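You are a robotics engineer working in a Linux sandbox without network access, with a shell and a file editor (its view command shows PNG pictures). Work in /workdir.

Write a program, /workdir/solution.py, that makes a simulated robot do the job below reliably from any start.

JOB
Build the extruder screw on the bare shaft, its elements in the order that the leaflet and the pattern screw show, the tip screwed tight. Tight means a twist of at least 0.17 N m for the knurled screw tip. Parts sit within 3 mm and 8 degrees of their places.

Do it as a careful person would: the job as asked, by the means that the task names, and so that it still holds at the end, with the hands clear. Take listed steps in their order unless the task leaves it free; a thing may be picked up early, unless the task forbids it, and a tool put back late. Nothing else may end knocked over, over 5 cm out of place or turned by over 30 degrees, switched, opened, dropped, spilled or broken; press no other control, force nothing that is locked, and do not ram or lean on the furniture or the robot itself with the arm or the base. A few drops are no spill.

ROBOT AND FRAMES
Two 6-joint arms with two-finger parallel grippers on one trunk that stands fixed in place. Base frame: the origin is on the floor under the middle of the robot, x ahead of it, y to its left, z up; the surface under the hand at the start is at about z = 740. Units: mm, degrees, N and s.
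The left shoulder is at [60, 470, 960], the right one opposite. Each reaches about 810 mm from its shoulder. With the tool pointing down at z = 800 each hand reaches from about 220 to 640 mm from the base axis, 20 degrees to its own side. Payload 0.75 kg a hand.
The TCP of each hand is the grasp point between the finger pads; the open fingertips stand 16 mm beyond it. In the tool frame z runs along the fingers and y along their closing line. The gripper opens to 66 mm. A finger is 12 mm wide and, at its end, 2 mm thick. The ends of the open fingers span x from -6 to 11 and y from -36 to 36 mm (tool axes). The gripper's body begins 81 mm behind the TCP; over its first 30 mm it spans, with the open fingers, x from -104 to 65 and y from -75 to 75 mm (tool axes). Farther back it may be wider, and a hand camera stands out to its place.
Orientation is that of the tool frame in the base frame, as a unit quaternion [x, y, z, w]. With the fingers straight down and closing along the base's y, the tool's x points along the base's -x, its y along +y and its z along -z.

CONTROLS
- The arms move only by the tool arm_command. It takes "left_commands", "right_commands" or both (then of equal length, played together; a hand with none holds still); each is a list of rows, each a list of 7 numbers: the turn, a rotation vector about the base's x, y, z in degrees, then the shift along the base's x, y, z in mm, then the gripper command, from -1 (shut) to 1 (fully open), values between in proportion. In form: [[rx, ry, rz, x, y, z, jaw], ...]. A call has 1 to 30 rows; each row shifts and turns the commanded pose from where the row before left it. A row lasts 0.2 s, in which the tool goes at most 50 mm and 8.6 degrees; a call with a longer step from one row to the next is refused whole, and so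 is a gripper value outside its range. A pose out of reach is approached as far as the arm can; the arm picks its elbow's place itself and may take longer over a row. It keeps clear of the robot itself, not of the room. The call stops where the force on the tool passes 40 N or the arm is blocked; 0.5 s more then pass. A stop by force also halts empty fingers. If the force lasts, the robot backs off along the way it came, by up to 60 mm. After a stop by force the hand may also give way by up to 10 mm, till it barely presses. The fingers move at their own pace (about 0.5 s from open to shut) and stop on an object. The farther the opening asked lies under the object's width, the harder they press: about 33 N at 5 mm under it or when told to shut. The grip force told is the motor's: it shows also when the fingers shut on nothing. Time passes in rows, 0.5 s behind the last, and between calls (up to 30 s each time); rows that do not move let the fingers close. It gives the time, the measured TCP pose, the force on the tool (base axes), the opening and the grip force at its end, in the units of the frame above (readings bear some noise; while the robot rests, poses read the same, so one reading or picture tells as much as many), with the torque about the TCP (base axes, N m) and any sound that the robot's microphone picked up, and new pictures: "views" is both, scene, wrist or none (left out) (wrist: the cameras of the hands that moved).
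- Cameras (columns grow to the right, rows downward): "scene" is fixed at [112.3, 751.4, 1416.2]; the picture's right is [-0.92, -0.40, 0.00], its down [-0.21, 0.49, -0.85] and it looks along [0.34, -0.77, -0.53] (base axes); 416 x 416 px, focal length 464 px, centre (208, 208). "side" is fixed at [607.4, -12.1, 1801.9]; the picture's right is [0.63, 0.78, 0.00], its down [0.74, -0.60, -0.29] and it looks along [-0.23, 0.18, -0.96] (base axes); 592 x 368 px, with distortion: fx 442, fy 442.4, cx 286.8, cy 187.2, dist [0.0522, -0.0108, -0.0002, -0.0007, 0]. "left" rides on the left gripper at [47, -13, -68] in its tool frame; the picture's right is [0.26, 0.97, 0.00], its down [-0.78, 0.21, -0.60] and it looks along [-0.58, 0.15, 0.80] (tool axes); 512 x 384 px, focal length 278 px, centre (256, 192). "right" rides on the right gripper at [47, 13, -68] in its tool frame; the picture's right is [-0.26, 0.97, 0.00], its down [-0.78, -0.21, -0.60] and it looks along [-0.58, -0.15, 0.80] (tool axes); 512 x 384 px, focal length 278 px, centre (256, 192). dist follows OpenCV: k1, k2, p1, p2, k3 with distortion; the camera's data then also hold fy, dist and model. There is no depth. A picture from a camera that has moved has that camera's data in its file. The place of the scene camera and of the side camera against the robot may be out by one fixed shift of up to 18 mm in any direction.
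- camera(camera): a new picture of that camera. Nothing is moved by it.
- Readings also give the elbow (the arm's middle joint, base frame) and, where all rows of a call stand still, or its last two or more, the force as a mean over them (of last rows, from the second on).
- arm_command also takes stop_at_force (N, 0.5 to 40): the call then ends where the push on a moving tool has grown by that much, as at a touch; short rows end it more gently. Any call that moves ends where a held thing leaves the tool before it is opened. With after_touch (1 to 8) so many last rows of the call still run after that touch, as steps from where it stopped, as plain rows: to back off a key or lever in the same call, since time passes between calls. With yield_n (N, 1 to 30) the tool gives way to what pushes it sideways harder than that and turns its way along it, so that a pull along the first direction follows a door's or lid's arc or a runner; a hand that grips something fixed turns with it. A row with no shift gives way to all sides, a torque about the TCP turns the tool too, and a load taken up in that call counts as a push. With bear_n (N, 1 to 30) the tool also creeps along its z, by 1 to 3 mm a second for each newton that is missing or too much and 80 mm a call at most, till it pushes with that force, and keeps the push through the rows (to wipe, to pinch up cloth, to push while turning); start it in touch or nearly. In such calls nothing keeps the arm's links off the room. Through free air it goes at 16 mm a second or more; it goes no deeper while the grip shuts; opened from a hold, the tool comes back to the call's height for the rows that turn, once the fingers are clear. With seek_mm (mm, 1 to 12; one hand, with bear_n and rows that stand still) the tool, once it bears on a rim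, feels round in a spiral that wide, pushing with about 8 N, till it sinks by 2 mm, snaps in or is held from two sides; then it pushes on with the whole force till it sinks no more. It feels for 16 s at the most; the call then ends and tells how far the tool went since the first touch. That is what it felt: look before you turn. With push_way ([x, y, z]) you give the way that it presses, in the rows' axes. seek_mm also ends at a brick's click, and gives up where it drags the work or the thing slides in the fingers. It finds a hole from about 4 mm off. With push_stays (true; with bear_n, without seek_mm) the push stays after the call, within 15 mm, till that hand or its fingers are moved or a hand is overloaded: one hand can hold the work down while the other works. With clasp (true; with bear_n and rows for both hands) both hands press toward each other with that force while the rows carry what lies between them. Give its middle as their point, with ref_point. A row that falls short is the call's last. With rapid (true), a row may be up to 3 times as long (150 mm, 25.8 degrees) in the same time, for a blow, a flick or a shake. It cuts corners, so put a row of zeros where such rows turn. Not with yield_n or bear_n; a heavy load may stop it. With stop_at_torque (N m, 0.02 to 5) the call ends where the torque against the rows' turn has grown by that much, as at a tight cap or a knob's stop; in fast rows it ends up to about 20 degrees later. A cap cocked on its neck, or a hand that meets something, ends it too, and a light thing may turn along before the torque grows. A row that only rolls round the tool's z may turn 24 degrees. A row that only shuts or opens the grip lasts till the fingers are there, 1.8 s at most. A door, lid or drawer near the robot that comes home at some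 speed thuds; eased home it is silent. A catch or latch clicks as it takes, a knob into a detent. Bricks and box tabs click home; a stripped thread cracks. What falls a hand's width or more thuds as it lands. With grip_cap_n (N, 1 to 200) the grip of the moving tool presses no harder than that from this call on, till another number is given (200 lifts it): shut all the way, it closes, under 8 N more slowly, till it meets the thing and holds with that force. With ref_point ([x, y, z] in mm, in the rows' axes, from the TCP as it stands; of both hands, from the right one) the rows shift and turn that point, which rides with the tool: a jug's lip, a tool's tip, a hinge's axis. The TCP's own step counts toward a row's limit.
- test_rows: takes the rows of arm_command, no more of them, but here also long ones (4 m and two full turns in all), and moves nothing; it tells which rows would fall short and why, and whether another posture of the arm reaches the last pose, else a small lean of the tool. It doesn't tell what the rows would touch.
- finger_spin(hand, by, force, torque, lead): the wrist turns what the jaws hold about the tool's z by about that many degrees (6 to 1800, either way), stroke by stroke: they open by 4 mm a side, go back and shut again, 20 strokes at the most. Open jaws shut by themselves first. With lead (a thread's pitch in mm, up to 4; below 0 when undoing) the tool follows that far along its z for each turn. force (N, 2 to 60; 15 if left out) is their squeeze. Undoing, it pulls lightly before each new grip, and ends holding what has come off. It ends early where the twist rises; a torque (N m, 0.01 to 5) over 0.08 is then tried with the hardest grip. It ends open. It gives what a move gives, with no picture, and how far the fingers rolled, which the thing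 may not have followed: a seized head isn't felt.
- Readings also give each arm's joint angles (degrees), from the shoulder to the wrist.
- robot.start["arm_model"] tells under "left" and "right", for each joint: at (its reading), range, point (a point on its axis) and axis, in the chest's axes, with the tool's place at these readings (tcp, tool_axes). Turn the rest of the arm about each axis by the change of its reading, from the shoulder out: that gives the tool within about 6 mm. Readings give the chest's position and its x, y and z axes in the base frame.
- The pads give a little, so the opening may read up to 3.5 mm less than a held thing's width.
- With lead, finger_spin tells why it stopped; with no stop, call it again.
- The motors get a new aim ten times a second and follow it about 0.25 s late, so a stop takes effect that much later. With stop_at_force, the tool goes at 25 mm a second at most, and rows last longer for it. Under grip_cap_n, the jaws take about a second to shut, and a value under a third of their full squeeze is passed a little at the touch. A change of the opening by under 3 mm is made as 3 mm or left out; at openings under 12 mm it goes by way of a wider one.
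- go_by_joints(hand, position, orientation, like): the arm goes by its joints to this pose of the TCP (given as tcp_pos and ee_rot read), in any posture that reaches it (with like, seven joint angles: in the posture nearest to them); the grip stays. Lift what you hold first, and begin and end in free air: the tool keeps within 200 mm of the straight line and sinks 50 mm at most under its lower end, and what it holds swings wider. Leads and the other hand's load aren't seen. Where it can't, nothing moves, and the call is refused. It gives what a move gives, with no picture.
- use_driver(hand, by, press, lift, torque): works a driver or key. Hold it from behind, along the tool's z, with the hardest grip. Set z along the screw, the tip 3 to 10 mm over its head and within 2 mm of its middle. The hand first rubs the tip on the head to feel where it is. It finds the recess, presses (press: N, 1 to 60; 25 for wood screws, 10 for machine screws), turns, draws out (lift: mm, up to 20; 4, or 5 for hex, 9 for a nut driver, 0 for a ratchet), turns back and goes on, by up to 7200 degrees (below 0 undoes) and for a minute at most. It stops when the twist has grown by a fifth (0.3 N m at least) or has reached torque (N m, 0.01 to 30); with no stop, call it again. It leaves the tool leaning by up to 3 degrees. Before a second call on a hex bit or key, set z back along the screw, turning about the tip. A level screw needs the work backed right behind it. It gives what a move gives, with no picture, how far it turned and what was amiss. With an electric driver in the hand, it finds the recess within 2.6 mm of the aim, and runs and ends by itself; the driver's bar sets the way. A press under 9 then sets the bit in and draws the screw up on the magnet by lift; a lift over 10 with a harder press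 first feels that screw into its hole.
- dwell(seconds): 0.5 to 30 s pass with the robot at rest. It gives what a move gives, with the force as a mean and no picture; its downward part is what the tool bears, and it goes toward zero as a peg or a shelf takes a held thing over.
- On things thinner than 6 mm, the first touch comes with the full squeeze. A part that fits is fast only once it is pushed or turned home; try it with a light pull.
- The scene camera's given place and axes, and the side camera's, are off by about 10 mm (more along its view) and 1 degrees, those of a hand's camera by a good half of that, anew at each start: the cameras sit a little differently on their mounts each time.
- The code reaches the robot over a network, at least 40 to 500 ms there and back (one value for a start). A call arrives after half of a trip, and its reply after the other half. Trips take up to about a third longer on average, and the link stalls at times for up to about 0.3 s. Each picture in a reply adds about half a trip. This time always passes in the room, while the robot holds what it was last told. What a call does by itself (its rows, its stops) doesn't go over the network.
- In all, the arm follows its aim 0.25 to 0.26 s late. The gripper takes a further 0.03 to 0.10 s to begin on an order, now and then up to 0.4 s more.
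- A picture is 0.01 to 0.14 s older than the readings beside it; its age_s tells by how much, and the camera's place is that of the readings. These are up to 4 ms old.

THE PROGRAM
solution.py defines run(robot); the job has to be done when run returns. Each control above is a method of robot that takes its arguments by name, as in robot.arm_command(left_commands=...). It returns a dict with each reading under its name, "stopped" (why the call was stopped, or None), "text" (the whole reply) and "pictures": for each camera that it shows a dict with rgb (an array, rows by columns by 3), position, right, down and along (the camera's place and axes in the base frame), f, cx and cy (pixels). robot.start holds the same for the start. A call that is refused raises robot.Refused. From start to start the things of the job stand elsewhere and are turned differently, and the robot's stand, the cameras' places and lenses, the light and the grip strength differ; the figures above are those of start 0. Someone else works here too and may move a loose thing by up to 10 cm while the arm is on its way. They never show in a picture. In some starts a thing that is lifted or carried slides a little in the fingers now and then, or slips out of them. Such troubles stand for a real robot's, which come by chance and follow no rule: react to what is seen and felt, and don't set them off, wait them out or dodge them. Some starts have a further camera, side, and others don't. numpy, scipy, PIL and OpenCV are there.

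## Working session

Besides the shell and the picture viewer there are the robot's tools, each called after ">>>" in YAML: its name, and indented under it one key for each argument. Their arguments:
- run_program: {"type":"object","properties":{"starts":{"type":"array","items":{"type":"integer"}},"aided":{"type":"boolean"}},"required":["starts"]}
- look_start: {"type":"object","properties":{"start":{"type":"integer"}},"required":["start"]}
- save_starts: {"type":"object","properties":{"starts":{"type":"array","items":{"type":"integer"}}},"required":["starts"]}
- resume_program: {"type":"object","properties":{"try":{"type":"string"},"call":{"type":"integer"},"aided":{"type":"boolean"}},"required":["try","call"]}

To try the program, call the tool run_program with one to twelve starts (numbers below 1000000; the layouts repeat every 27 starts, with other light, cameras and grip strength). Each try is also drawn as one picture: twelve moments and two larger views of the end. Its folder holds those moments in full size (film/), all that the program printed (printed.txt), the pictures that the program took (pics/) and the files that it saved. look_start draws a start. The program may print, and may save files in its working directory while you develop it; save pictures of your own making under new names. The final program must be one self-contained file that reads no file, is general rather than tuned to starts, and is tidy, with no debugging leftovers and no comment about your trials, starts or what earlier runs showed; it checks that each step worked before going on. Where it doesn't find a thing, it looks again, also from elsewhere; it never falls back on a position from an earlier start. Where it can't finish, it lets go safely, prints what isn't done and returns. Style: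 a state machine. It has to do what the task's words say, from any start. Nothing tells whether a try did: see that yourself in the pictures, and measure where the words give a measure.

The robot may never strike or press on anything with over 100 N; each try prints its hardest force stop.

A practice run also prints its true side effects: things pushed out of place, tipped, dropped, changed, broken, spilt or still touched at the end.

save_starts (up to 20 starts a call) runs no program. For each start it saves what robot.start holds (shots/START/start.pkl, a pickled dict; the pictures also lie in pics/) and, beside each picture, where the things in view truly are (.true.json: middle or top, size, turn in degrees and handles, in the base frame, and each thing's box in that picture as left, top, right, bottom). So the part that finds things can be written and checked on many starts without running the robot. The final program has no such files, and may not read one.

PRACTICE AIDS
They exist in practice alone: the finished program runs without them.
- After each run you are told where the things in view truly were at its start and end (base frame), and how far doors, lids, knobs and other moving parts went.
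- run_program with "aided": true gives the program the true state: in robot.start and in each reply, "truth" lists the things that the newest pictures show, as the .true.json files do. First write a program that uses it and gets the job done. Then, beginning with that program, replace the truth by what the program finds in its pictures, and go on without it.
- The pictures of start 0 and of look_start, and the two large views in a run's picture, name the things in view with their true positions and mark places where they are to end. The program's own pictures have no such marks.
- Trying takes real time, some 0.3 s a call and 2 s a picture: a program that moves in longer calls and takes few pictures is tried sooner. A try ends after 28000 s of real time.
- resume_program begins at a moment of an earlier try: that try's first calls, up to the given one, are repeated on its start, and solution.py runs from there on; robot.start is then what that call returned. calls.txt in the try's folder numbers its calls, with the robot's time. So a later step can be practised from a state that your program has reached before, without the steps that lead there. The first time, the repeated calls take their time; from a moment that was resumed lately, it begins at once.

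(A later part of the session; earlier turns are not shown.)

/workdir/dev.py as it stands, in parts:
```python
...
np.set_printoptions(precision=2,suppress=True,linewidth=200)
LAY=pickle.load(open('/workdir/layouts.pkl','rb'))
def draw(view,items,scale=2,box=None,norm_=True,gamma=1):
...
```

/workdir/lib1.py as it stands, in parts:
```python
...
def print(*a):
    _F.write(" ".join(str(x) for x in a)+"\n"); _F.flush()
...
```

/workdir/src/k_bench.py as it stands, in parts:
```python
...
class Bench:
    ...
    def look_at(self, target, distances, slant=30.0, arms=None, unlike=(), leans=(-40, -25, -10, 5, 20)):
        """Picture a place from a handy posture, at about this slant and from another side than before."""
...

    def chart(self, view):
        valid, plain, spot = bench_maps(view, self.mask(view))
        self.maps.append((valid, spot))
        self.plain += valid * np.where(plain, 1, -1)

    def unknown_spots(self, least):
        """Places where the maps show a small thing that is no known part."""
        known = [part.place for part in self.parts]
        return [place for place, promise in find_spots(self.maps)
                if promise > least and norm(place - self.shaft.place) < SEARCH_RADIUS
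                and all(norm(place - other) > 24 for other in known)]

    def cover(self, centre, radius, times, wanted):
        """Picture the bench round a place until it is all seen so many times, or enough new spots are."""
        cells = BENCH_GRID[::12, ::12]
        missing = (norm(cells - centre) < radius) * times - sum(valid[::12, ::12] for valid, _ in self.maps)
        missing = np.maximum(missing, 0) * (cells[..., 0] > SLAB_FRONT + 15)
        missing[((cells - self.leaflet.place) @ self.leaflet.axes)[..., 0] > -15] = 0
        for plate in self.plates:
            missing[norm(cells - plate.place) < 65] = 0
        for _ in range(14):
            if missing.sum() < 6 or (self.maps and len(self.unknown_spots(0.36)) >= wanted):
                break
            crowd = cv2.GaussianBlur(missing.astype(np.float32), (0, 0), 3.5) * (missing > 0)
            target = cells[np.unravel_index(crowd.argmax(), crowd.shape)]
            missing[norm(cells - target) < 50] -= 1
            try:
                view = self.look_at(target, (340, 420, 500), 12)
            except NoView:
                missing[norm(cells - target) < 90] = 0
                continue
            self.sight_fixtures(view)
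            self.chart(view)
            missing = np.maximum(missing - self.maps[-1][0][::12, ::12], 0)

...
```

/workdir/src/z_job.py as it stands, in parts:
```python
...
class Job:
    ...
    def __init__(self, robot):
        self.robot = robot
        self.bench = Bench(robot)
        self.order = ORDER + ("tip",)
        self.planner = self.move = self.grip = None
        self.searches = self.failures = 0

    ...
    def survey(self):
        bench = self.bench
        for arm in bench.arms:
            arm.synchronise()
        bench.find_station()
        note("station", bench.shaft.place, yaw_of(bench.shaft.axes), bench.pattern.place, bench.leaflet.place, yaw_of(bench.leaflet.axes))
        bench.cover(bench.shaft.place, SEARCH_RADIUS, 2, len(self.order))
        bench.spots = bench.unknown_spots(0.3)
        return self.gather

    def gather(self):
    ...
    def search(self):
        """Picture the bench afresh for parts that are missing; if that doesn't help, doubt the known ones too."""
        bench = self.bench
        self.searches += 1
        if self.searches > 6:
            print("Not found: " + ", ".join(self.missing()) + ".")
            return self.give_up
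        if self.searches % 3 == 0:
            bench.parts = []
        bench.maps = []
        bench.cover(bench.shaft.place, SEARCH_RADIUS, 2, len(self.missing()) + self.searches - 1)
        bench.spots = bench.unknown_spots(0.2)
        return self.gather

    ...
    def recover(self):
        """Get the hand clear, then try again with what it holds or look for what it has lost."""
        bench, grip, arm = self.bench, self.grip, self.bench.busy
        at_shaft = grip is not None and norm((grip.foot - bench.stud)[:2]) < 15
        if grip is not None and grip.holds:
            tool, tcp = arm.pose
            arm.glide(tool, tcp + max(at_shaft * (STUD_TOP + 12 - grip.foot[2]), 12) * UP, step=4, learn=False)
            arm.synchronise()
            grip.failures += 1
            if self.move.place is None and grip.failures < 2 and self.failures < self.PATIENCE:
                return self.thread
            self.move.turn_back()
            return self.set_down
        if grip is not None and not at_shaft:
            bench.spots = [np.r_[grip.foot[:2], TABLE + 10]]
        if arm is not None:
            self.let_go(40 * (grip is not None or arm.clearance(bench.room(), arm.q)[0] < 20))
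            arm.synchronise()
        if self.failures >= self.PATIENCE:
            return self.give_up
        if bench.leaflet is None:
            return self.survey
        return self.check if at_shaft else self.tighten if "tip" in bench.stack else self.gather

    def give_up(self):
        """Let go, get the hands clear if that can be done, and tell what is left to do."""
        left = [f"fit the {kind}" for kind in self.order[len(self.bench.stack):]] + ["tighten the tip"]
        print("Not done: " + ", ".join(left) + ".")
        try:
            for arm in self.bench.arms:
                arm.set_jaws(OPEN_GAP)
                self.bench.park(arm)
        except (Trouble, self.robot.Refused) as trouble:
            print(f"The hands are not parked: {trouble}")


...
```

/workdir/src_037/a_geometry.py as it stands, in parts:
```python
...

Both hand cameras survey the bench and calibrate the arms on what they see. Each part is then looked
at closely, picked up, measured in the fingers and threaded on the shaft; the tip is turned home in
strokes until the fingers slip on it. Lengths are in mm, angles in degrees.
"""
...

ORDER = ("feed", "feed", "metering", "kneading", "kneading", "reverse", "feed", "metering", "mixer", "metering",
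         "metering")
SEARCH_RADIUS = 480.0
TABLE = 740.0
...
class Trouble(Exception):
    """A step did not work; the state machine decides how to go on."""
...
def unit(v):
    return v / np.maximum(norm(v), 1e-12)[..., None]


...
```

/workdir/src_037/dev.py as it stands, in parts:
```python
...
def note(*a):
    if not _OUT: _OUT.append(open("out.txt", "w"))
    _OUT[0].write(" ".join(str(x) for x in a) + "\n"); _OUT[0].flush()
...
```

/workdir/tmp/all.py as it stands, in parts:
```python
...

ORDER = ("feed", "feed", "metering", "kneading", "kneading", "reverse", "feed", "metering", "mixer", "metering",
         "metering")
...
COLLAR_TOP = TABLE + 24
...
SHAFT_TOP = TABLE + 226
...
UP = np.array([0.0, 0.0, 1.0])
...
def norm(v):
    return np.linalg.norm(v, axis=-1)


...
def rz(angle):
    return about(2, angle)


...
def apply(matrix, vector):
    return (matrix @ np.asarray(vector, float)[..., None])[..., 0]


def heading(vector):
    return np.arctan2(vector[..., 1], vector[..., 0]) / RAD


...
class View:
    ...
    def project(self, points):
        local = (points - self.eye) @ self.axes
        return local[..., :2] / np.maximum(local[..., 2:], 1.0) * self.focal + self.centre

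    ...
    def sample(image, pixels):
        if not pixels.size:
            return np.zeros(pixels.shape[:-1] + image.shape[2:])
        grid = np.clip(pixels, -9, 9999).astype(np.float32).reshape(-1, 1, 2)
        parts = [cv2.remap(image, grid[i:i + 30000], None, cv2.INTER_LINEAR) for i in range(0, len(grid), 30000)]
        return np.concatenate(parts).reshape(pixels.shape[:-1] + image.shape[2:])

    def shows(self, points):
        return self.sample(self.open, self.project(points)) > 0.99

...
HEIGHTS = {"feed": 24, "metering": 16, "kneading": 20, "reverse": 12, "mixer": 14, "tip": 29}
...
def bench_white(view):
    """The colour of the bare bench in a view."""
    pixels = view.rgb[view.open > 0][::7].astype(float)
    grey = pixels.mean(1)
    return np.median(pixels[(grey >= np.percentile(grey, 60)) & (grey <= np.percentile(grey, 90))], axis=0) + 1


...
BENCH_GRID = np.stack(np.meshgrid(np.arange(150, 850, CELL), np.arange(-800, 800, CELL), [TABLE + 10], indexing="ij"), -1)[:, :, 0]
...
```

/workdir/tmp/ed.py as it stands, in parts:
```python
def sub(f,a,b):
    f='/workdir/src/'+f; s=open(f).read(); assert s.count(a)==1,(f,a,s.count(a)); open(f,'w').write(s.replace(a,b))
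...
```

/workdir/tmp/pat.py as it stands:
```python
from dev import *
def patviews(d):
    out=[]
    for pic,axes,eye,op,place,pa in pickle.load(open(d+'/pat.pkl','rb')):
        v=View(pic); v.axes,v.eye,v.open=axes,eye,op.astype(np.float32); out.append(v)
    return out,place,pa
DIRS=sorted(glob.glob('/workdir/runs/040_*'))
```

View /workdir/tmp/m.png

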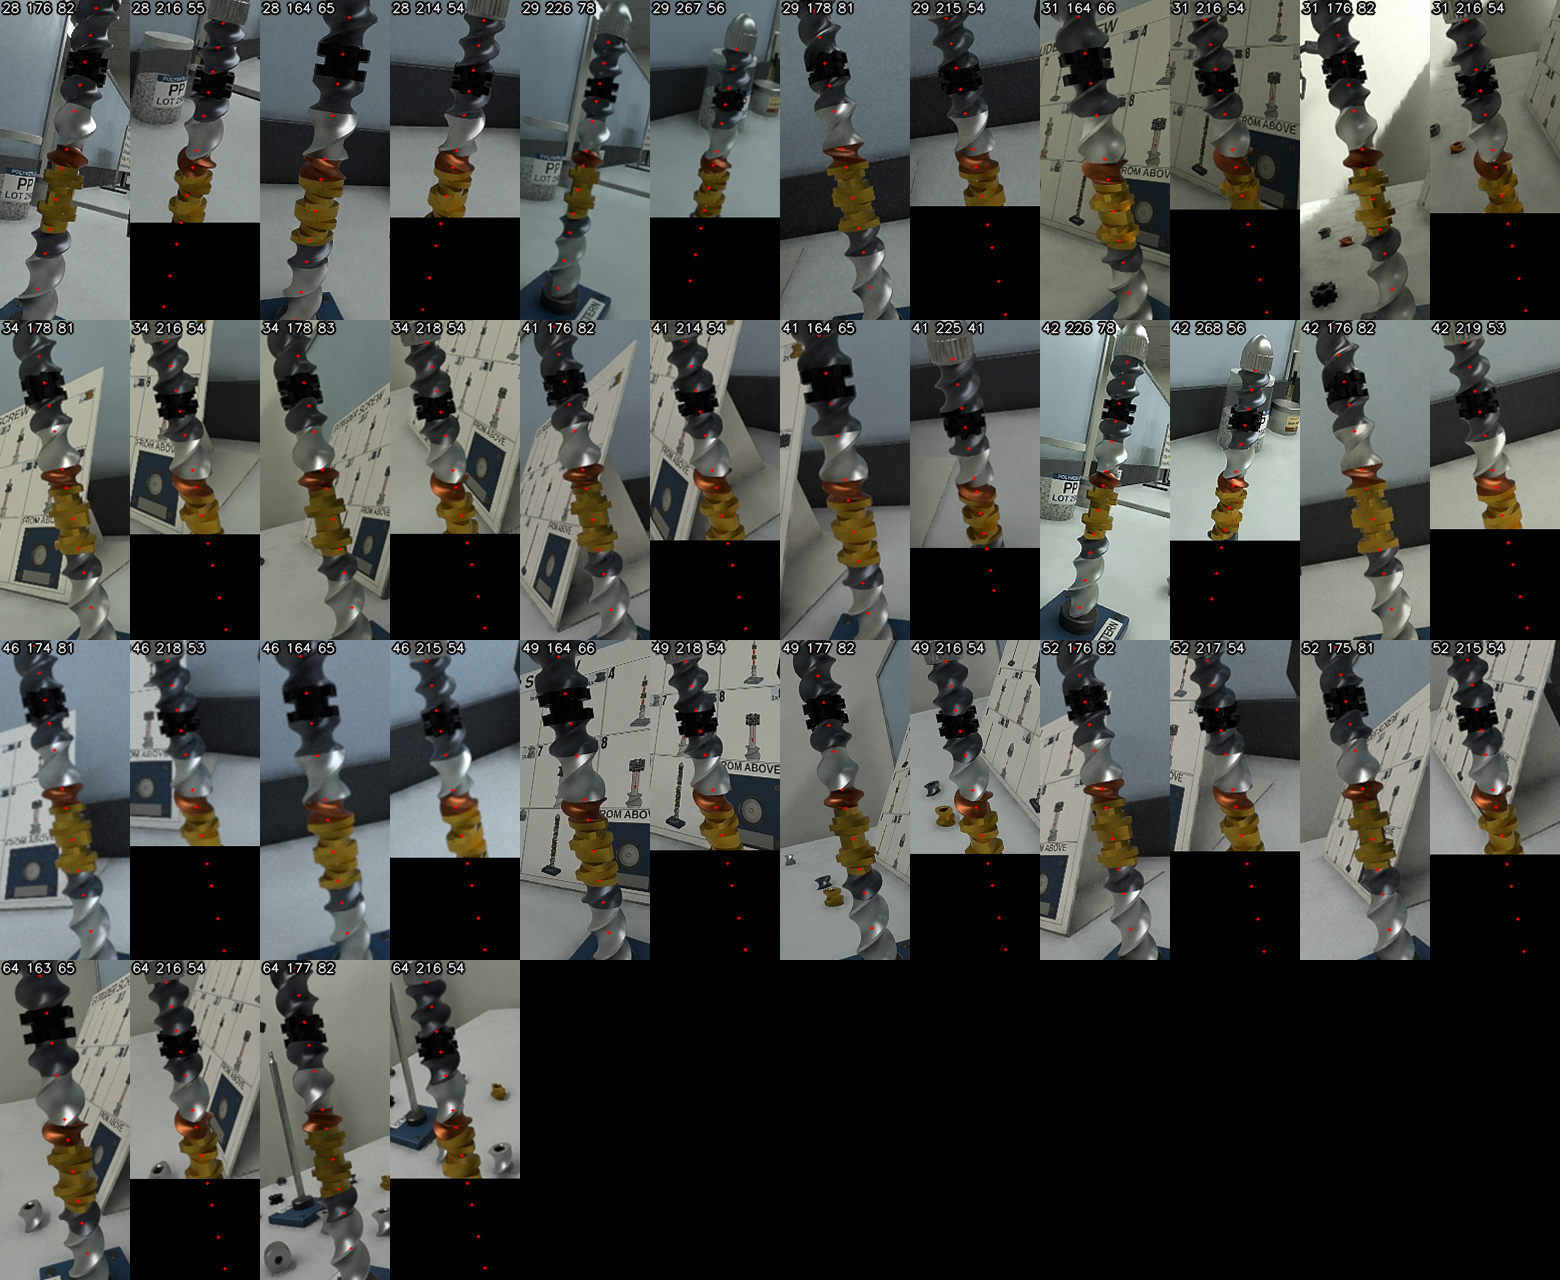

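```bash
cd /workdir; cat > tmp/k.py <<'E'
from pat import *
LEV=np.arange(COLLAR_TOP+.5,SHAFT_TOP); true=np.repeat(ORDER,[HEIGHTS[k] for k in ORDER])
edge=np.concatenate([np.minimum(np.arange(HEIGHTS[k]),np.arange(HEIGHTS[k])[::-1]) for k in ORDER])
R={k:[] for k in set(ORDER)}
for d in DIRS:
    V,P,pa=patviews(d)
    for v in V:
        pts=(apply(rz(heading(v.eye-P)+np.arange(-30,31,10)),[10,0,0])+P*[1,1,0])[None]+LEV[:,None,None]*UP
        ok=v.shows(pts).all(1)
        c=np.log(np.median(v.sample(v.rgb,v.project(pts)),axis=1)/bench_white(v)+0.03)
        f=np.c_[c[:,1],c[:,0]-c[:,1],c[:,1]-c[:,2]]
        s=''
        for k in ['feed','metering','mixer','kneading','reverse']:
            m=ok&(true==k)&(edge>=2)
            if m.any(): R[k].append(f[m]); s+=' %s %s'%(k[:2],np.median(f[m],0))
        if v is V[0]: print(d[-2:],ok.sum(),s)
for k in R: print(k,np.percentile(np.vstack(R[k]),[2,10,50,90,98],axis=0).T)
E
./py tmp/k.py
```

```text
28 202  fe [-0.6  -0.    0.03] me [-1.42 -0.05 -0.05] mi [-3.09  0.02 -0.  ] kn [-0.92  0.28  1.3 ] re [-1.88  0.77  0.75]
29 202  fe [-0.58 -0.01  0.03] me [-1.38 -0.05 -0.05] mi [-3.03 -0.12  0.  ] kn [-0.88  0.28  1.33] re [-2.02  0.8   0.74]
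31 194  fe [-0.35 -0.03 -0.01] me [-1.12 -0.07 -0.1 ] mi [-2.59 -0.03 -0.08] kn [-0.57  0.27  1.4 ] re [-1.34  0.7   0.77]
34 202  fe [-0.4  -0.    0.01] me [-1.18 -0.05 -0.07] mi [-2.54  0.02 -0.05] kn [-0.69  0.26  1.22] re [-1.34  0.65  0.55]
41 202  fe [-0.41 -0.02  0.02] me [-1.26 -0.06 -0.07] mi [-2.69  0.01 -0.02] kn [-0.74  0.25  1.23] re [-1.45  0.69  0.67]
42 202  fe [-0.55 -0.01  0.05] me [-1.36 -0.04 -0.02] mi [-2.87  0.03 -0.01] kn [-0.92  0.27  1.24] re [-1.87  0.78  0.78]
46 202  fe [-0.42 -0.01  0.02] me [-1.18 -0.06 -0.07] mi [-2.5  -0.01 -0.08] kn [-0.7   0.25  1.15] re [-1.35  0.66  0.5 ]
49 192  fe [-0.45 -0.01  0.01] me [-1.38 -0.06 -0.08] mi [-3.13  0.01 -0.15] kn [-0.68  0.26  1.21] re [-1.6   0.69  0.75]
52 202  fe [-0.44  0.    0.02] me [-1.26 -0.04 -0.06] mi [-2.42 -0.03 -0.05] kn [-0.74  0.26  1.14] re [-1.36  0.64  0.81]
64 194  fe [-0.49 -0.01 -0.01] me [-1.34 -0.05 -0.09] mi [-3.01  0.01 -0.14] kn [-0.87  0.29  1.37] re [-1.72  0.67  0.69]
kneading [[-1.28 -1.06 -0.77 -0.57 -0.48]
 [ 0.21  0.24  0.28  0.37  0.46]
 [ 0.87  1.08  1.26  1.63  2.04]]
metering [[-1.87 -1.6  -1.31 -1.06 -0.8 ]
 [-0.13 -0.09 -0.05 -0.01  0.01]
 [-0.14 -0.11 -0.06 -0.    0.03]]
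reverse [[-2.19 -1.91 -1.48 -0.95 -0.58]
 [ 0.38  0.59  0.69  0.78  0.88]
 [ 0.31  0.52  0.71  0.96  1.26]]
mixer [[-3.29 -3.13 -2.85 -2.53 -1.79]
 [-0.21 -0.13  0.01  0.11  0.17]
 [-0.24 -0.16 -0.03  0.05  0.14]]
feed [[-1.14 -0.73 -0.45 -0.27 -0.11]
 [-0.05 -0.03 -0.01  0.02  0.06]
 [-0.04 -0.01  0.02  0.06  0.1 ]]
```

```bash
cd /workdir; cat > src/j_pattern.py <<'E'


# ---------------------------------------------------------------- reading the pattern screw

LEVELS = np.arange(COLLAR_TOP + 0.5, SHAFT_TOP)
METALS = {"feed": (-0.45, 0, 0), "metering": (-1.3, -0.05, -0.06), "mixer": (-2.8, 0, 0),
          "kneading": (-0.8, 0.28, 1.25), "reverse": (-1.5, 0.7, 0.7)}


def unlikeness(view, place):
    """For each kind's metal (logs of green, red by green, green by blue): how unlike it each level of a screw is."""
    side = apply(rz(heading(view.eye - place) + np.arange(-30, 31, 10)), [10, 0, 0])
    points = np.r_[place[:2], 0] + side + LEVELS[:, None, None] * UP
    colours = np.median(view.sample(view.rgb, view.project(points)), axis=1) / bench_white(view)
    red, green, blue = np.log(colours + 0.03).T
    apart = (np.c_[green, red - green, green - blue] - np.array(list(METALS.values()))[:, None]) / [0.5, 0.2, 0.4]
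    return np.minimum(norm(apart), 2.5) * view.shows(points).all(1)


def best_order(costs):
    """The cheapest order of elements that fills the shaft, and its lead over the next."""
    stacks = {0: [(0.0, ())]}
    for top in range(1, len(LEVELS) + 1):
        stacks[top] = sorted((cost + own[top - HEIGHTS[kind]:top].sum(), stack + (kind,))
                             for kind, own in zip(METALS, costs)
                             for cost, stack in stacks.get(top - HEIGHTS[kind], []))[:2]
    (cost, order), (rival, _) = stacks[len(LEVELS)]
    return order, rival - cost
E
cat > tmp/k.py <<'E'
from pat import *
for d in DIRS:
    V,P,pa=patviews(d); s=d[-2:]
    C=[unlikeness(v,P) for v in V]
    for c in (C[0],C[2],C[0]+C[2],sum(C)):
        o,l=best_order(c); s+=f' | {o==ORDER} {l:.1f}'
    for dz in (-4,4):
      for dy in (-4,4):
        for v in V: v.eye=v.eye+[0,dy,dz]
        o,l=best_order(unlikeness(V[0],P)+unlikeness(V[2],P)); s+=f' : {o==ORDER} {l:.1f}'
        for v in V: v.eye=v.eye-[0,dy,dz]
    print(s)
E
./py tmp/k.py
```

```text
28 | True 23.8 | True 20.4 | True 47.9 | True 67.6 : True 70.9 : True 66.8 : False 8.4 : True 0.4
29 | True 31.6 | True 20.2 | True 57.2 | True 57.2 : True 57.0 : True 51.0 : False 4.2 : True 14.4
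31 | True 20.8 | False 1.5 | True 50.9 | True 50.9 : True 10.5 : True 40.3 : True 13.8 : True 11.2
34 | True 26.8 | True 35.4 | True 62.2 | True 62.2 : True 54.3 : True 48.4 : True 21.1 : True 14.1
41 | True 20.6 | True 2.6 | True 23.2 | True 23.2 : True 44.3 : True 47.5 : False 4.1 : False 23.1
42 | True 37.2 | True 9.8 | True 50.1 | True 50.1 : True 46.1 : True 43.0 : True 13.5 : True 24.2
46 | True 15.5 | True 23.0 | True 41.0 | True 41.0 : True 56.3 : True 53.1 : False 14.1 : False 26.5
49 | True 0.8 | True 39.6 | True 40.4 | True 40.4 : True 51.9 : True 40.6 : True 17.9 : True 11.2
52 | True 2.0 | True 21.0 | True 26.2 | True 26.2 : True 45.3 : True 58.5 : False 21.6 : False 24.0
64 | True 30.7 | True 27.6 | True 58.3 | True 58.3 : True 38.5 : True 43.2 : True 30.7 : True 8.7
```

```bash
cd /workdir; cat > src/j_pattern.py <<'E'


# ---------------------------------------------------------------- reading the pattern screw

LEVELS = np.arange(COLLAR_TOP + 0.5, SHAFT_TOP)
METALS = {"feed": (-0.45, 0, 0), "metering": (-1.3, -0.05, -0.06), "mixer": (-2.8, 0, 0),
          "kneading": (-0.8, 0.28, 1.25), "reverse": (-1.5, 0.7, 0.7)}


def best_orders(misfits):
    """The two orders of elements that fill the shaft with the least misfit, each behind its sum."""
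    stacks = {0: [(0.0, ())]}
    for top in range(1, len(LEVELS) + 1):
        stacks[top] = sorted((total + own[top - HEIGHTS[kind]:top].sum(), stack + (kind,))
                             for kind, own in zip(METALS, misfits)
                             for total, stack in stacks.get(top - HEIGHTS[kind], []))[:2]
    return stacks[len(LEVELS)]


def colour_misfits(view, place):
    """How unlike each kind's metal (logs of green, red by green and green by blue) each level of a screw looks."""
    facing, white, options = rz(heading(view.eye - place)), bench_white(view), []
    points = place * [1, 1, 0] + (facing @ rz(np.arange(-30, 31, 10)))[..., 0] * 10 + LEVELS[:, None, None] * UP
    for shift in np.mgrid[0:1, -4:5:4, -8:9:2].reshape(3, -1).T @ facing.T:
        colours = np.median(view.sample(view.rgb, view.project(points + shift)), axis=1) / white
        red, green, blue = np.log(colours + 0.03).T
        apart = (np.c_[green, red - green, green - blue] - np.array(list(METALS.values()))[:, None]) / [0.5, 0.2, 0.4]
        options.append(np.where(view.shows(points + shift).all(1), np.minimum(norm(apart), 2.5), 1))
    return min(options, key=best_orders)
E
cat > tmp/k.py <<'E'
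from pat import *
for d in DIRS:
    V,P,pa=patviews(d); s=d[-2:]; t=time.time()
    C=[colour_misfits(v,P) for v in V]; t=time.time()-t
    for c in (C[0],C[2],C[0]+C[2],sum(C)):
        (a,o),(b,_)=best_orders(c); s+=f' | {o==ORDER} {a:.0f} {b-a:.0f}'
    for dz in (-4,4):
      for dy in (-4,4):
        for v in V: v.eye=v.eye+[0,dy,dz]
        (a,o),(b,_)=best_orders(colour_misfits(V[0],P)+colour_misfits(V[2],P)); s+=f' : {o==ORDER} {b-a:.0f}'
        for v in V: v.eye=v.eye-[0,dy,dz]
    print(s,round(t,1))
E
./py tmp/k.py
```

```text
28 | True 87 41 | True 104 31 | True 191 81 | True 470 83 : True 78 : True 76 : False 3 : True 76 0.2
29 | True 83 38 | True 88 27 | True 171 68 | True 460 68 : True 67 : True 68 : True 67 : True 68 0.2
31 | True 127 21 | True 136 4 | True 262 47 | True 600 47 : True 44 : True 56 : True 44 : True 56 0.2
34 | True 91 27 | True 77 31 | True 168 58 | True 447 58 : True 57 : True 57 : True 57 : True 57 0.2
41 | True 78 25 | True 95 14 | True 173 39 | True 491 39 : True 38 : True 39 : True 38 : True 39 0.2
42 | True 75 37 | True 104 20 | True 179 57 | True 481 57 : True 54 : True 60 : True 54 : True 60 0.2
46 | True 90 22 | True 94 33 | True 183 54 | True 480 54 : True 51 : True 52 : True 51 : True 52 0.2
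49 | True 106 5 | True 83 40 | True 189 45 | True 471 45 : True 44 : True 53 : True 44 : True 53 0.2
52 | True 82 20 | True 85 32 | True 167 52 | True 458 52 : True 53 : True 58 : True 53 : True 58 0.2
64 | True 102 18 | True 102 36 | True 203 54 | True 504 54 : True 60 : True 60 : True 60 : True 60 0.2
```

```bash
cd /workdir; cp -r src src_040; cd tmp; cat > e.py <<'E'
from ed import *
sub('a_geometry.py','''ORDER = ("feed", "feed", "metering", "kneading", "kneading", "reverse", "feed", "metering", "mixer", "metering",
         "metering")
''','')
sub('a_geometry.py','''Both hand cameras survey the bench and calibrate the arms on what they see. Each part is then looked
at closely, picked up, measured in the fingers and threaded on the shaft; the tip is turned home in
strokes until the fingers slip on it. Lengths are in mm, angles in degrees.''','''Both hand cameras survey the bench, calibrate the arms on what they see and read the order off the
pattern screw. Each part is then looked at closely, picked up, measured in the fingers and threaded on
the shaft; the tip is turned home in strokes until the fingers slip on it. Lengths are in mm, angles
in degrees.''')
sub('k_bench.py','''    def chart(self, view):''','''    def read_order(self):
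        """Picture the pattern screw from side to side until its elements are plain, from the collar upward."""
        target, sights, misfits = np.r_[self.pattern.place[:2], TABLE + 68], [], 0
        for count in range(1, 7):
            view = self.look_at(target, (230, 280, 330), 65, unlike=sights, leans=(5, 20, 35, 50))
            sights.append(unit(target - view.eye))
            misfits += colour_misfits(view, self.pattern.place)
            (misfit, order), (rival, _) = best_orders(misfits)
            note("order", order, round(misfit / count), round(rival - misfit))
            if count > 1 and rival - misfit > 30 and misfit < 0.8 * count * len(LEVELS):
                return order
        raise Trouble("the pattern screw can't be read")

    def chart(self, view):''')
sub('z_job.py','''        self.order = ORDER + ("tip",)
        self.planner = self.move = self.grip = None''','''        self.order = self.planner = self.move = self.grip = None''')
sub('z_job.py','''        bench.cover(bench.shaft.place, SEARCH_RADIUS, 2, len(self.order))
        bench.spots = bench.unknown_spots(0.3)
        return self.gather
''','''        return self.read_pattern

    def read_pattern(self):
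        self.order = self.bench.read_order() + ("tip",)
        return self.scan

    def scan(self):
        self.bench.cover(2, len(self.order))
        self.bench.spots = self.bench.unknown_spots(0.3)
        return self.gather
''')
sub('z_job.py','bench.cover(bench.shaft.place, SEARCH_RADIUS, 2, len(self.missing()) + self.searches - 1)','bench.cover(2, len(self.missing()) + self.searches - 1)')
sub('k_bench.py','''    def cover(self, centre, radius, times, wanted):
        """Picture the bench round a place until it is all seen so many times, or enough new spots are."""
        cells = BENCH_GRID[::12, ::12]
        missing = (norm(cells - centre) < radius) * times - sum(valid[::12, ::12] for valid, _ in self.maps)
''','''    def cover(self, wanted):
        """Picture the bench round the shaft until it is all seen twice, or so many new spots are."""
        cells = BENCH_GRID[::12, ::12]
        missing = 2 * (norm(cells - self.shaft.place) < SEARCH_RADIUS) - sum(seen[::12, ::12] for seen, _ in self.maps)
''')
sub('z_job.py','bench.cover(2, len(self.missing())','bench.cover(len(self.missing())')
sub('z_job.py','self.bench.cover(2, len(self.order))','self.bench.cover(len(self.order))')
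sub('z_job.py','''        if bench.leaflet is None:
            return self.survey
''','''        if self.order is None:
            return self.survey if bench.leaflet is None else self.read_pattern
''')
sub('z_job.py','''        left = [f"fit the {kind}" for kind in self.order[len(self.bench.stack):]] + ["tighten the tip"]
        print("Not done: " + ", ".join(left) + ".")''','''        left = (self.order or ("elements", "tip"))[len(self.bench.stack):]
        print("Not done: " + "".join(f"fit the {kind}, " for kind in left) + "tighten the tip.")''')
E
python e.py; cd ..; sed -i 's/^LAY=pickle/ORDER=("feed","feed","metering","kneading","kneading","reverse","feed","metering","mixer","metering","metering")\nLAY=pickle/' dev.py; cat src/o_turn.py src/n_hand.py src/m_plan.py
```

```text
# ---------------------------------------------------------------- turning the tip

class Turner:
    """Turns the tip in strokes of a leaning hand, with the fingertips just above the top element.

    The wrist's torque reading is too rough to tell when the tip is tight. The fingers tell it: at about twice
    the twist asked for they slip, and the knurl then pries them apart or rolls them off to the side.
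    """

    def __init__(self, bench, arm, lean, first, span):
        self.bench, self.arm, self.lean = bench, arm, lean
        self.azimuths = first - np.arange(0, span + 1, 10)
        self.pad = np.r_[bench.stud[:2], SCREWING_LEVEL]
        self.allowance = np.zeros(3)

    def pose(self, azimuth, back=0):
        tool = hand_attitude(azimuth, self.lean)
        return tool, self.pad - tool @ PAD - back * way_in(tool)

    def swing(self, start, end):
        tools, tcps = self.pose(np.linspace(start, end, int(abs(end - start) / 6) + 2))
        path = self.arm.linkage.joints(tools, tcps + self.allowance)
        self.arm.follow(path[1:], path[0], learn=False)

    def sight(self):
        """Aim by a picture of the tip and the element under it, and give the gap between them."""
        view, kind = self.bench.picture(self.arm), self.bench.stack[-2]
        seat = self.pad - (SCREWING_LEVEL - SHAFT_TOP) * UP
        tip = Fit(view, SHAPES["tip"], np.eye(3), seat + (HEIGHTS["tip"] / 2 + 3) * UP).search(6, level=False)
        tip.refine([0.3, 0.3, 0.01, 1, 1, 1])
        top = Fit(view, SHAPES[kind], rz(90) @ self.bench.shaft.axes, seat - HEIGHTS[kind] / 2 * UP).search(4, level=False)
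        top.refine([0.3, 0.3, 4, 1, 1, 1])
        gap = tip.place[2] - top.place[2] - (HEIGHTS["tip"] + HEIGHTS[kind]) / 2
        note("sight tip", round(tip.score, 2), round(top.score, 2), tip.place, top.place, round(gap, 2), truly(self.bench.robot, "tip"))
        if min(tip.score, top.score) < 0.25:
            return None
        self.pad = np.r_[tip.place[:2], top.place[2] + HEIGHTS[kind] / 2 + SCREWING_LEVEL - SHAFT_TOP]
        return gap

    def approach(self):
        """Bring the open fingers round the tip and look at it from both ends of the stroke."""
        arm, first, last = self.arm, self.azimuths[0], self.azimuths[-1]
        arm.set_jaws(OPEN_GAP)
        self.bench.travel(arm, arm.linkage.joints(*self.pose(last, 40)))
        arm.settle(*self.pose(last), 1.5, 2, step=10)
        gaps = [self.sight()]
        self.swing(last, first)
        if gaps + [self.sight()] == [None, None]:
            raise Trouble("the tip is not seen between the fingers")

    def take_hold(self):
        """Grip at the right height: lower, the fingers would catch the element; higher, they would slip too soon."""
        arm, first = self.arm, self.azimuths[0]
        for count in range(10):
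            miss = arm.tcp - self.pose(first)[1]
            self.allowance -= 0.6 * miss
            if abs(miss[2]) < 1.1 and norm(miss) < 2.5:
                arm.set_jaws(0)
                note("hold", count, miss, self.allowance, arm.gap)
                if not 20 < arm.gap < 26:
                    raise Trouble("the tip is not between the fingers")
                return
            note("miss", miss)
            self.swing(first, first - 30)
            self.swing(first - 30, first)
        raise Trouble("the hand doesn't settle at the tip")

    def stroke(self):
        """Grip, turn clockwise, let go and swing back; gives the angle turned and whether the fingers slipped."""
        arm, gaps, slipped = self.arm, [], False
        self.take_hold()
        for start, end in zip(self.azimuths, self.azimuths[1:]):
            gaps.append(arm.gap)
            self.swing(start, end)
            slipped = arm.gap > min(gaps) + 0.25 or norm((arm.tcp - self.pose(end)[1])[:2]) > 5.5
            if slipped:
                break
        note("stroke", np.array(gaps + [arm.gap]), slipped, arm.tcp - self.pose(end)[1], truly(self.bench.robot, "tip"))
        arm.set_jaws(OPEN_GAP)
        self.swing(end, self.azimuths[0])
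        return self.azimuths[0] - end, slipped

    def leave(self):
        self.arm.glide(*self.pose(self.azimuths[0], 40))


# ---------------------------------------------------------------- a part in the fingers

class Grip:
    """A part that an arm holds, with its pose in the tool frame."""

    def __init__(self, arm, kind, axes, place):
        self.arm, self.kind = arm, kind
        self.failures = 0
        self.keep(axes, place)
        self.first_place = self.place

    def keep(self, axes, place):
        """Take a pose in the base frame, less what the flat pads don't allow."""
        tool, tcp = self.arm.pose
        axes, place = tool.T @ axes, (place - tcp) @ tool
        self.axes = straightened(axes, axes[:, 2] * [1, 0, 1])
        self.place = self.arm.load = place * [1, 0, 1]

    @property
    def pose(self):
        tool, tcp = self.arm.pose
        return tool @ self.axes, tcp + tool @ self.place

    @property
    def foot(self):
        """The middle of the part's underside."""
        axes, place = self.pose
        return place - HEIGHTS[self.kind] / 2 * axes[:, 2]

    @property
    def holds(self):
        return self.arm.jaw < 0 and 9 < self.arm.gap < 34

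    def make_sure(self):
        if not self.holds:
            raise Trouble(f"the {self.kind} is not in the fingers")

    def tool_for(self, axes, foot):
        """The tool's pose that gives the part this attitude and underside."""
        tool = axes @ self.axes.T
        return tool, foot + HEIGHTS[self.kind] / 2 * axes[..., 2] - tool @ self.place

    def depth(self, tool):
        """How far the part reaches below the TCP when the tool has this attitude."""
        rise = (tool @ self.axes)[2, 2]
        rim = -1.1 if self.kind == "tip" and rise < 0 else HEIGHTS[self.kind] / 2
        return rim * abs(rise) + 12.3 * np.sqrt(max(1 - rise ** 2, 0)) - (tool @ self.place)[2]

    def measure(self, view):
        """Find the part between the fingers, also where it has slid to, and hide it from other fits."""
        self.make_sure()
        (axes, place), closing, shape = self.pose, self.arm.pose[0][:, 1], SHAPES[self.kind]
        frame = np.array([np.cross(closing, axes[:, 2]), closing, axes[:, 2]]).T
        spread = [0.5, 1.5, 4, 1.0, 0.4, 1.0]
        fit = Fit(view, shape, axes, place).refine(spread, frame=frame)
        slid = sorted((Fit(view, shape, turn(frame @ [0, tilt, spin]) @ axes, place).search(14, level=False)
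                       for tilt in range(-12, 13, 6) for spin in ((0,) if self.kind == "tip" else (-12, 0, 12))),
                      key=lambda other: -other.score)[:5]
        for other in slid:
            other.place -= closing * ((other.place - place) @ closing)
            other.refine([0.5, 3, 5, 3, 0.4, 3], (4, 3, 2.5, 2, 1.5, 1.5), frame)
        best = max(slid + [fit], key=lambda other: other.score + 0.05 * (other is fit)
                   - (0.015 if self.kind == "tip" else 0.01) * abs(turn_of(other.axes @ axes.T) @ closing))
        note("grip", self.kind, round(fit.score, 2), round(best.score, 2), round(fit.seen, 2), (best.place - place) @ frame, turn_of(best.axes @ axes.T) @ frame)
        if best.score > 0.3:
            self.keep(best.axes, best.place)
        axes, place = self.pose
        half = HEIGHTS[self.kind] / 2 + 0.5
        hide_hull(view.open, view, post_points((0, 0), -half, half, 14) @ axes.T + place)
        view.maps = None
        return best.score


# ---------------------------------------------------------------- choosing arm and grasp

LEANS = [-45, -35, -25, -15, 0, 15, 25, 35, 45, 55]
AZIMUTHS = np.arange(0, 360, 10)
PAD = np.array([1.0, 0, 9])
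OPEN_GAP, TIGHT_GAP = 44, 38
HOVER = 55
LET_GO_LEVEL = SHAFT_TOP - 26
SCREWING_LEVEL = SHAFT_TOP + 13.5
# Grasps of a lying part with the palm over its nose: lean and azimuth from the nose, then the lean that stands it up.
RIGHTING = ((-35, 0, 55), (45, 180, -45))


def way_in(tool):
    """The hand comes to a grasp halfway between straight down and along its fingers."""
    return unit(tool[..., 2] - UP)


def pad_rise(tool):
    """How high the pads' middle has to be over a level for the fingertips to stay 3 mm above it."""
    return 3 + 7 * np.abs(tool[..., 2, 2:]) + 6.5 * np.abs(tool[..., 2, :1])


def over(tool, xy, level):
    """The TCP that has the pads round an upright axis and the fingertips just above a level."""
    return np.r_[xy[:2], level] + pad_rise(tool) * UP - tool @ PAD


def beside_stud(tool, stud):
    """The TCP from which the camera sees the stud next to a held part."""
    along, across = tool @ [-0.53, 0, 0.85], tool @ [0.85, 0, 0.53]
    deeper = np.maximum(24 + 30 * across[..., 2:], 0) / np.maximum(-along[..., 2:], 0.1)
    return stud - 30 * across - deeper * along - tool @ PAD


def holding(part, tools):
    """The TCP for gripping a part across its axis; a lying one is held by the end away from the palm."""
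    height, axis = HEIGHTS[part.kind], part.axes[:, 2]
    if not lies(part.axes):
        return over(tools, part.place, TABLE)
    palm_side = 1 if part.kind == "tip" else np.clip(-1.8 * tools[..., 2] @ axis, -1, 1)[..., None]
    return part.place + palm_side * (12.5 - height / 2) * axis - tools @ PAD


def strain(arm, room, tools, stages, gap=OPEN_GAP):
    """How awkward each attitude is at some places of the TCP; infinite where it can't be held."""
    q = np.array([arm.linkage.joints(tools, tcp) for tcp in stages])
    slack = arm.linkage.slack(q).min(0)
    good = slack > 1
    leeway = np.min([arm.leeway(room, stage[good], gap, working=True) for stage in q], axis=0)
    cost = np.full(slack.shape, np.inf)
    cost[good] = np.where(leeway > 2, 8 / slack[good] + 12 / np.maximum(leeway, 2), np.inf)
    return cost + 3 * (1 + tools[..., 2, 2])


def attitudes(yaw):
    return hand_attitude(yaw + AZIMUTHS[None], np.array(LEANS)[:, None])


def least(costs):
    return costs.min(), np.unravel_index(costs.argmin(), costs.shape)


class Move:
    """One arm takes a part and brings it, with the hand in a given attitude, to the shaft or to a place.

    A rough move, which gets a part out of a tight corner, has its own way in, given in the tool frame.
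    """

    def __init__(self, cost, arm, part, grasp, attitude, place=None, slant=None):
        self.cost, self.arm, self.part, self.attitude, self.place = cost, arm, part, attitude, place
        self.slant, self.rough = slant, slant is not None
        self.gap = TIGHT_GAP if self.rough else OPEN_GAP
        back = rz(-yaw_of(part.axes))
        self.tool, self.offset = back @ grasp[0], back @ (grasp[1] - part.place)

    def grasp(self, axes, place):
        """The tool's pose for the part in this pose."""
        return rz(yaw_of(axes)) @ self.tool, place + rz(yaw_of(axes)) @ self.offset

    def way(self, tool):
        return tool @ self.slant if self.rough else way_in(tool)

    def turn_back(self):
        """Make it the move that puts the part back as it was."""
        self.attitude, self.place = self.grasp(self.part.axes, self.part.place)[0], self.part.place


class Planner:
    """Rates grasps, as tables by lean and by azimuth from the part's yaw, and picks the easiest next move."""

    RELAY = 5.0

    def __init__(self, bench):
        self.bench = bench
        self.bore_yaw = heading(bench.shaft.axes[:, 1])
        self.at_shaft = {arm: self.shaft_strain(arm) for arm in bench.arms}

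    def shaft_strain(self, arm):
        tools, stud = attitudes(self.bore_yaw), self.bench.stud
        stages = [beside_stud(tools, stud) + 10 * UP, over(tools, stud, STUD_TOP + 10), over(tools, stud, LET_GO_LEVEL)]
        end_on = np.array(LEANS)[:, None] < -10  # Seen along its axis, a held part doesn't show how it is tilted.
        return strain(arm, self.bench.room(self.bench.shaft), tools, stages) + end_on

    def bench_strain(self, arm, part, place, yaw):
        tools = attitudes(yaw)
        tcp = over(tools, place, TABLE)
        return strain(arm, self.bench.room(part), tools, [tcp, tcp - HOVER * way_in(tools)])

    def grasp_strain(self, arm, part):
        costs = self.bench_strain(arm, part, part.place, yaw_of(part.axes))
        if lies(part.axes):
            costs[:, AZIMUTHS % 180 != 0] = np.inf
        return costs + 0.5 * (arm is not self.bench.busy) + self.bench.shake(costs.shape)

    @staticmethod
    def righting_grasps(kind):
        return [((LEANS.index(lean), (azimuth + flip) % 360 // 10), upright) for lean, azimuth, upright in RIGHTING
                for flip in ((0,) if kind == "tip" else (0, 180))]

    def threading(self, arm, kind, pitch):
        """For each grasp, the least strain at the shaft and the hand's attitude for it."""
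        costs, tools = self.at_shaft[arm], attitudes(self.bore_yaw)
        rows, columns = np.indices(costs.shape)
        if kind == "tip":
            costs = np.maximum(costs, np.roll(costs, 1, 1))
            columns = costs.argmin(1)[rows]
        else:
            columns = np.where(costs <= np.roll(costs, 18, 1), columns, (columns + 18) % 36)
        costs, tools = costs[rows, columns], tools[rows, columns]
        if not pitch:
            return costs, tools
        laid, laid_tools = np.full(costs.shape, np.inf), tools.copy()
        for grasp, upright in self.righting_grasps(kind) if (kind, pitch) == ("tip", 90) else ():
            laid[grasp], laid_tools[grasp] = costs[LEANS.index(upright), 0], tools[LEANS.index(upright), 0]
        return laid, laid_tools

    def onward(self, tables, kind, pitch):
        """For each yaw of a part at a place with these tables, the least strain from there on."""
        best = np.full(36, np.inf)
        for arm, table in tables.items():
            costs = self.threading(arm, kind, pitch)[0]
            for grasp, _ in self.righting_grasps(kind) if pitch else ():
                costs[grasp] = min(costs[grasp], 2 * self.RELAY)
            best = np.minimum(best, [(np.roll(table, -yaw, 1) + costs).min() for yaw in range(36)])
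        return best

    @staticmethod
    def move(cost, arm, part, grasp, attitude, place=None):
        tool = attitudes(yaw_of(part.axes))[tuple(grasp)]
        return Move(cost, arm, part, (tool, holding(part, tool)), attitude, place)

    def relays(self, part, grasps):
        """Moves that set a part down elsewhere, turned, or stood up."""
        pitch, tools = pitch_of(part.axes), attitudes(0)
        for place in self.bench.free_places(part):
            tables = {arm: self.bench_strain(arm, part, place, 0) for arm in self.bench.arms}
            onward = self.onward(tables, part.kind, pitch) + self.RELAY
            standing = self.onward(tables, part.kind, 0).clip(0, 2 * self.RELAY).mean() + self.RELAY
            for arm, table in tables.items():
                cost, (yaw, *grasp) = least(np.array([grasps[arm] + np.roll(table, -yaw, 1) + onward[yaw]
                                                      for yaw in range(36)]))
                yield self.move(cost, arm, part, grasp, tools[grasp[0], (grasp[1] + yaw) % 36], place)
                for grasp, upright in self.righting_grasps(part.kind) if pitch else ():
                    row = LEANS.index(upright - 10 * np.sign(upright))
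                    cost = grasps[arm][grasp] + table[row].min() + standing
                    yield self.move(cost, arm, part, grasp, tools[row, table[row].argmin()], place)

    def rough_grasp(self, arm, part):
        """Cost, pose and way in of the grasp with most room, be it askew, high up or at a lying part's ends."""
        grid = np.meshgrid(np.arange(0, 360, 5), np.arange(-55, 61, 5), np.arange(-24, 25, 8), np.arange(0, 17, 4))
        azimuth, lean, roll, rise = (values.ravel() for values in grid)
        tools = rz(yaw_of(part.axes) + azimuth) @ about(0, roll) @ ry(180 - lean)
        tilt, lying = np.abs(tools[:, 2, 1]), lies(part.axes)
        rise = rise + (TIGHT_GAP / 2 + 1) * tilt
        spare = 7 - rise if lying else HEIGHTS[part.kind] - 7.5 - 12.5 * tilt - rise
        doubt = 4 / (1 + np.abs(spare)) + lying * 6 * np.sin(2 * azimuth * RAD) ** 2 + self.bench.shake(len(rise))
        tools, doubt, rise = tools[spare > 0], doubt[spare > 0], rise[spare > 0]
        tcps = over(tools, part.place, TABLE) + rise[:, None] * UP
        room = self.bench.room(part)
        best = np.argsort(strain(arm, room, tools, [tcps], TIGHT_GAP) + doubt)[:30]
        fan = np.vstack([-UP] + [hand_attitude(np.arange(0, 360, 45), slope)[..., 2] for slope in (20, 40)])
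        best, ways = np.repeat(best, len(fan)), np.tile(fan, (len(best), 1))
        room.balls = np.vstack([room.balls, [*part.place, 12.5]])
        stages = [tcps[best] - share * HOVER * ways for share in (0, 0.15, 0.3, 0.6, 1)]
        costs = strain(arm, room, tools[best], stages, TIGHT_GAP) + doubt[best]
        costs += strain(arm, room, tools[best], stages[-1:]) / 2 + 2 * norm(ways - way_in(tools[best]))
        cost, (index,) = least(costs)
        return cost, tools[best[index]], tcps[best[index]], ways[index]

    def rough_moves(self, part):
        """Moves that take a part out of a tight corner and set it down in the open, however it comes to rest."""
        grasps = {arm: self.rough_grasp(arm, part) for arm in self.bench.arms}
        spins, room = rz(AZIMUTHS), self.bench.room(part)
        for place in self.bench.free_places(part)[1:]:
            tables = {arm: self.bench_strain(arm, part, place, 0) for arm in self.bench.arms}
            onward = self.onward(tables, part.kind, pitch_of(part.axes)).clip(0, 4 * self.RELAY).mean() + self.RELAY
            for arm, (cost, tool, tcp, way) in grasps.items():
                tcps = place * [1, 1, 0] + spins @ (tcp - part.place * [1, 1, 0])
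                more, yaw = least(strain(arm, room, spins @ tool, [tcps, tcps - HOVER * spins @ way]))
                yield Move(cost + more + onward, arm, part, (tool, tcp), spins[yaw] @ tool, place, way @ tool)

    def next_move(self, parts):
        """The easiest move that gets one of these parts on the shaft, or nearer to that."""
        moves, grasps = [], {}
        for part in parts:
            grasps[part] = {arm: self.grasp_strain(arm, part) for arm in self.bench.arms}
            for arm, table in grasps[part].items():
                costs, tools = self.threading(arm, part.kind, pitch_of(part.axes))
                cost, grasp = least(table + costs)
                moves.append(self.move(cost, arm, part, grasp, tools[grasp]))
        if min(move.cost for move in moves) > 2 * self.RELAY:
            moves += [move for part in parts for move in self.relays(part, grasps[part])]
        if min(move.cost for move in moves) > 4 * self.RELAY:
            moves += [move for part in parts for move in self.rough_moves(part)]
        move = min(moves, key=lambda move: move.cost)
        if move.cost == np.inf:
            raise Trouble(f"no way to bring the {move.part.kind} to the shaft")
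        return move

    def strokes(self):
        """The arm, the lean and the range of azimuths for the longest easy stroke round the tip."""
        options, stud = [], self.bench.stud
        tools, room = attitudes(0), self.bench.room(self.bench.shaft)
        tcp = np.r_[stud[:2], SCREWING_LEVEL] - tools @ PAD
        for arm in self.bench.arms:
            costs = strain(arm, room, tools, [tcp, tcp - 40 * way_in(tools)])
            for lean in (35, 45, 55):
                for steps in range(3, 10):
                    worst = np.max([np.roll(costs[LEANS.index(lean)], step) for step in range(steps + 1)], axis=0)
                    options.append((worst.min() - 0.5 * steps + abs(lean - 45) / 10, arm, lean,
                                    AZIMUTHS[worst.argmin()], 10 * steps))
        cost, *stroke = min(options, key=lambda option: option[0])
        if cost == np.inf:
            raise Trouble("no arm can turn the tip")
        return stroke
```

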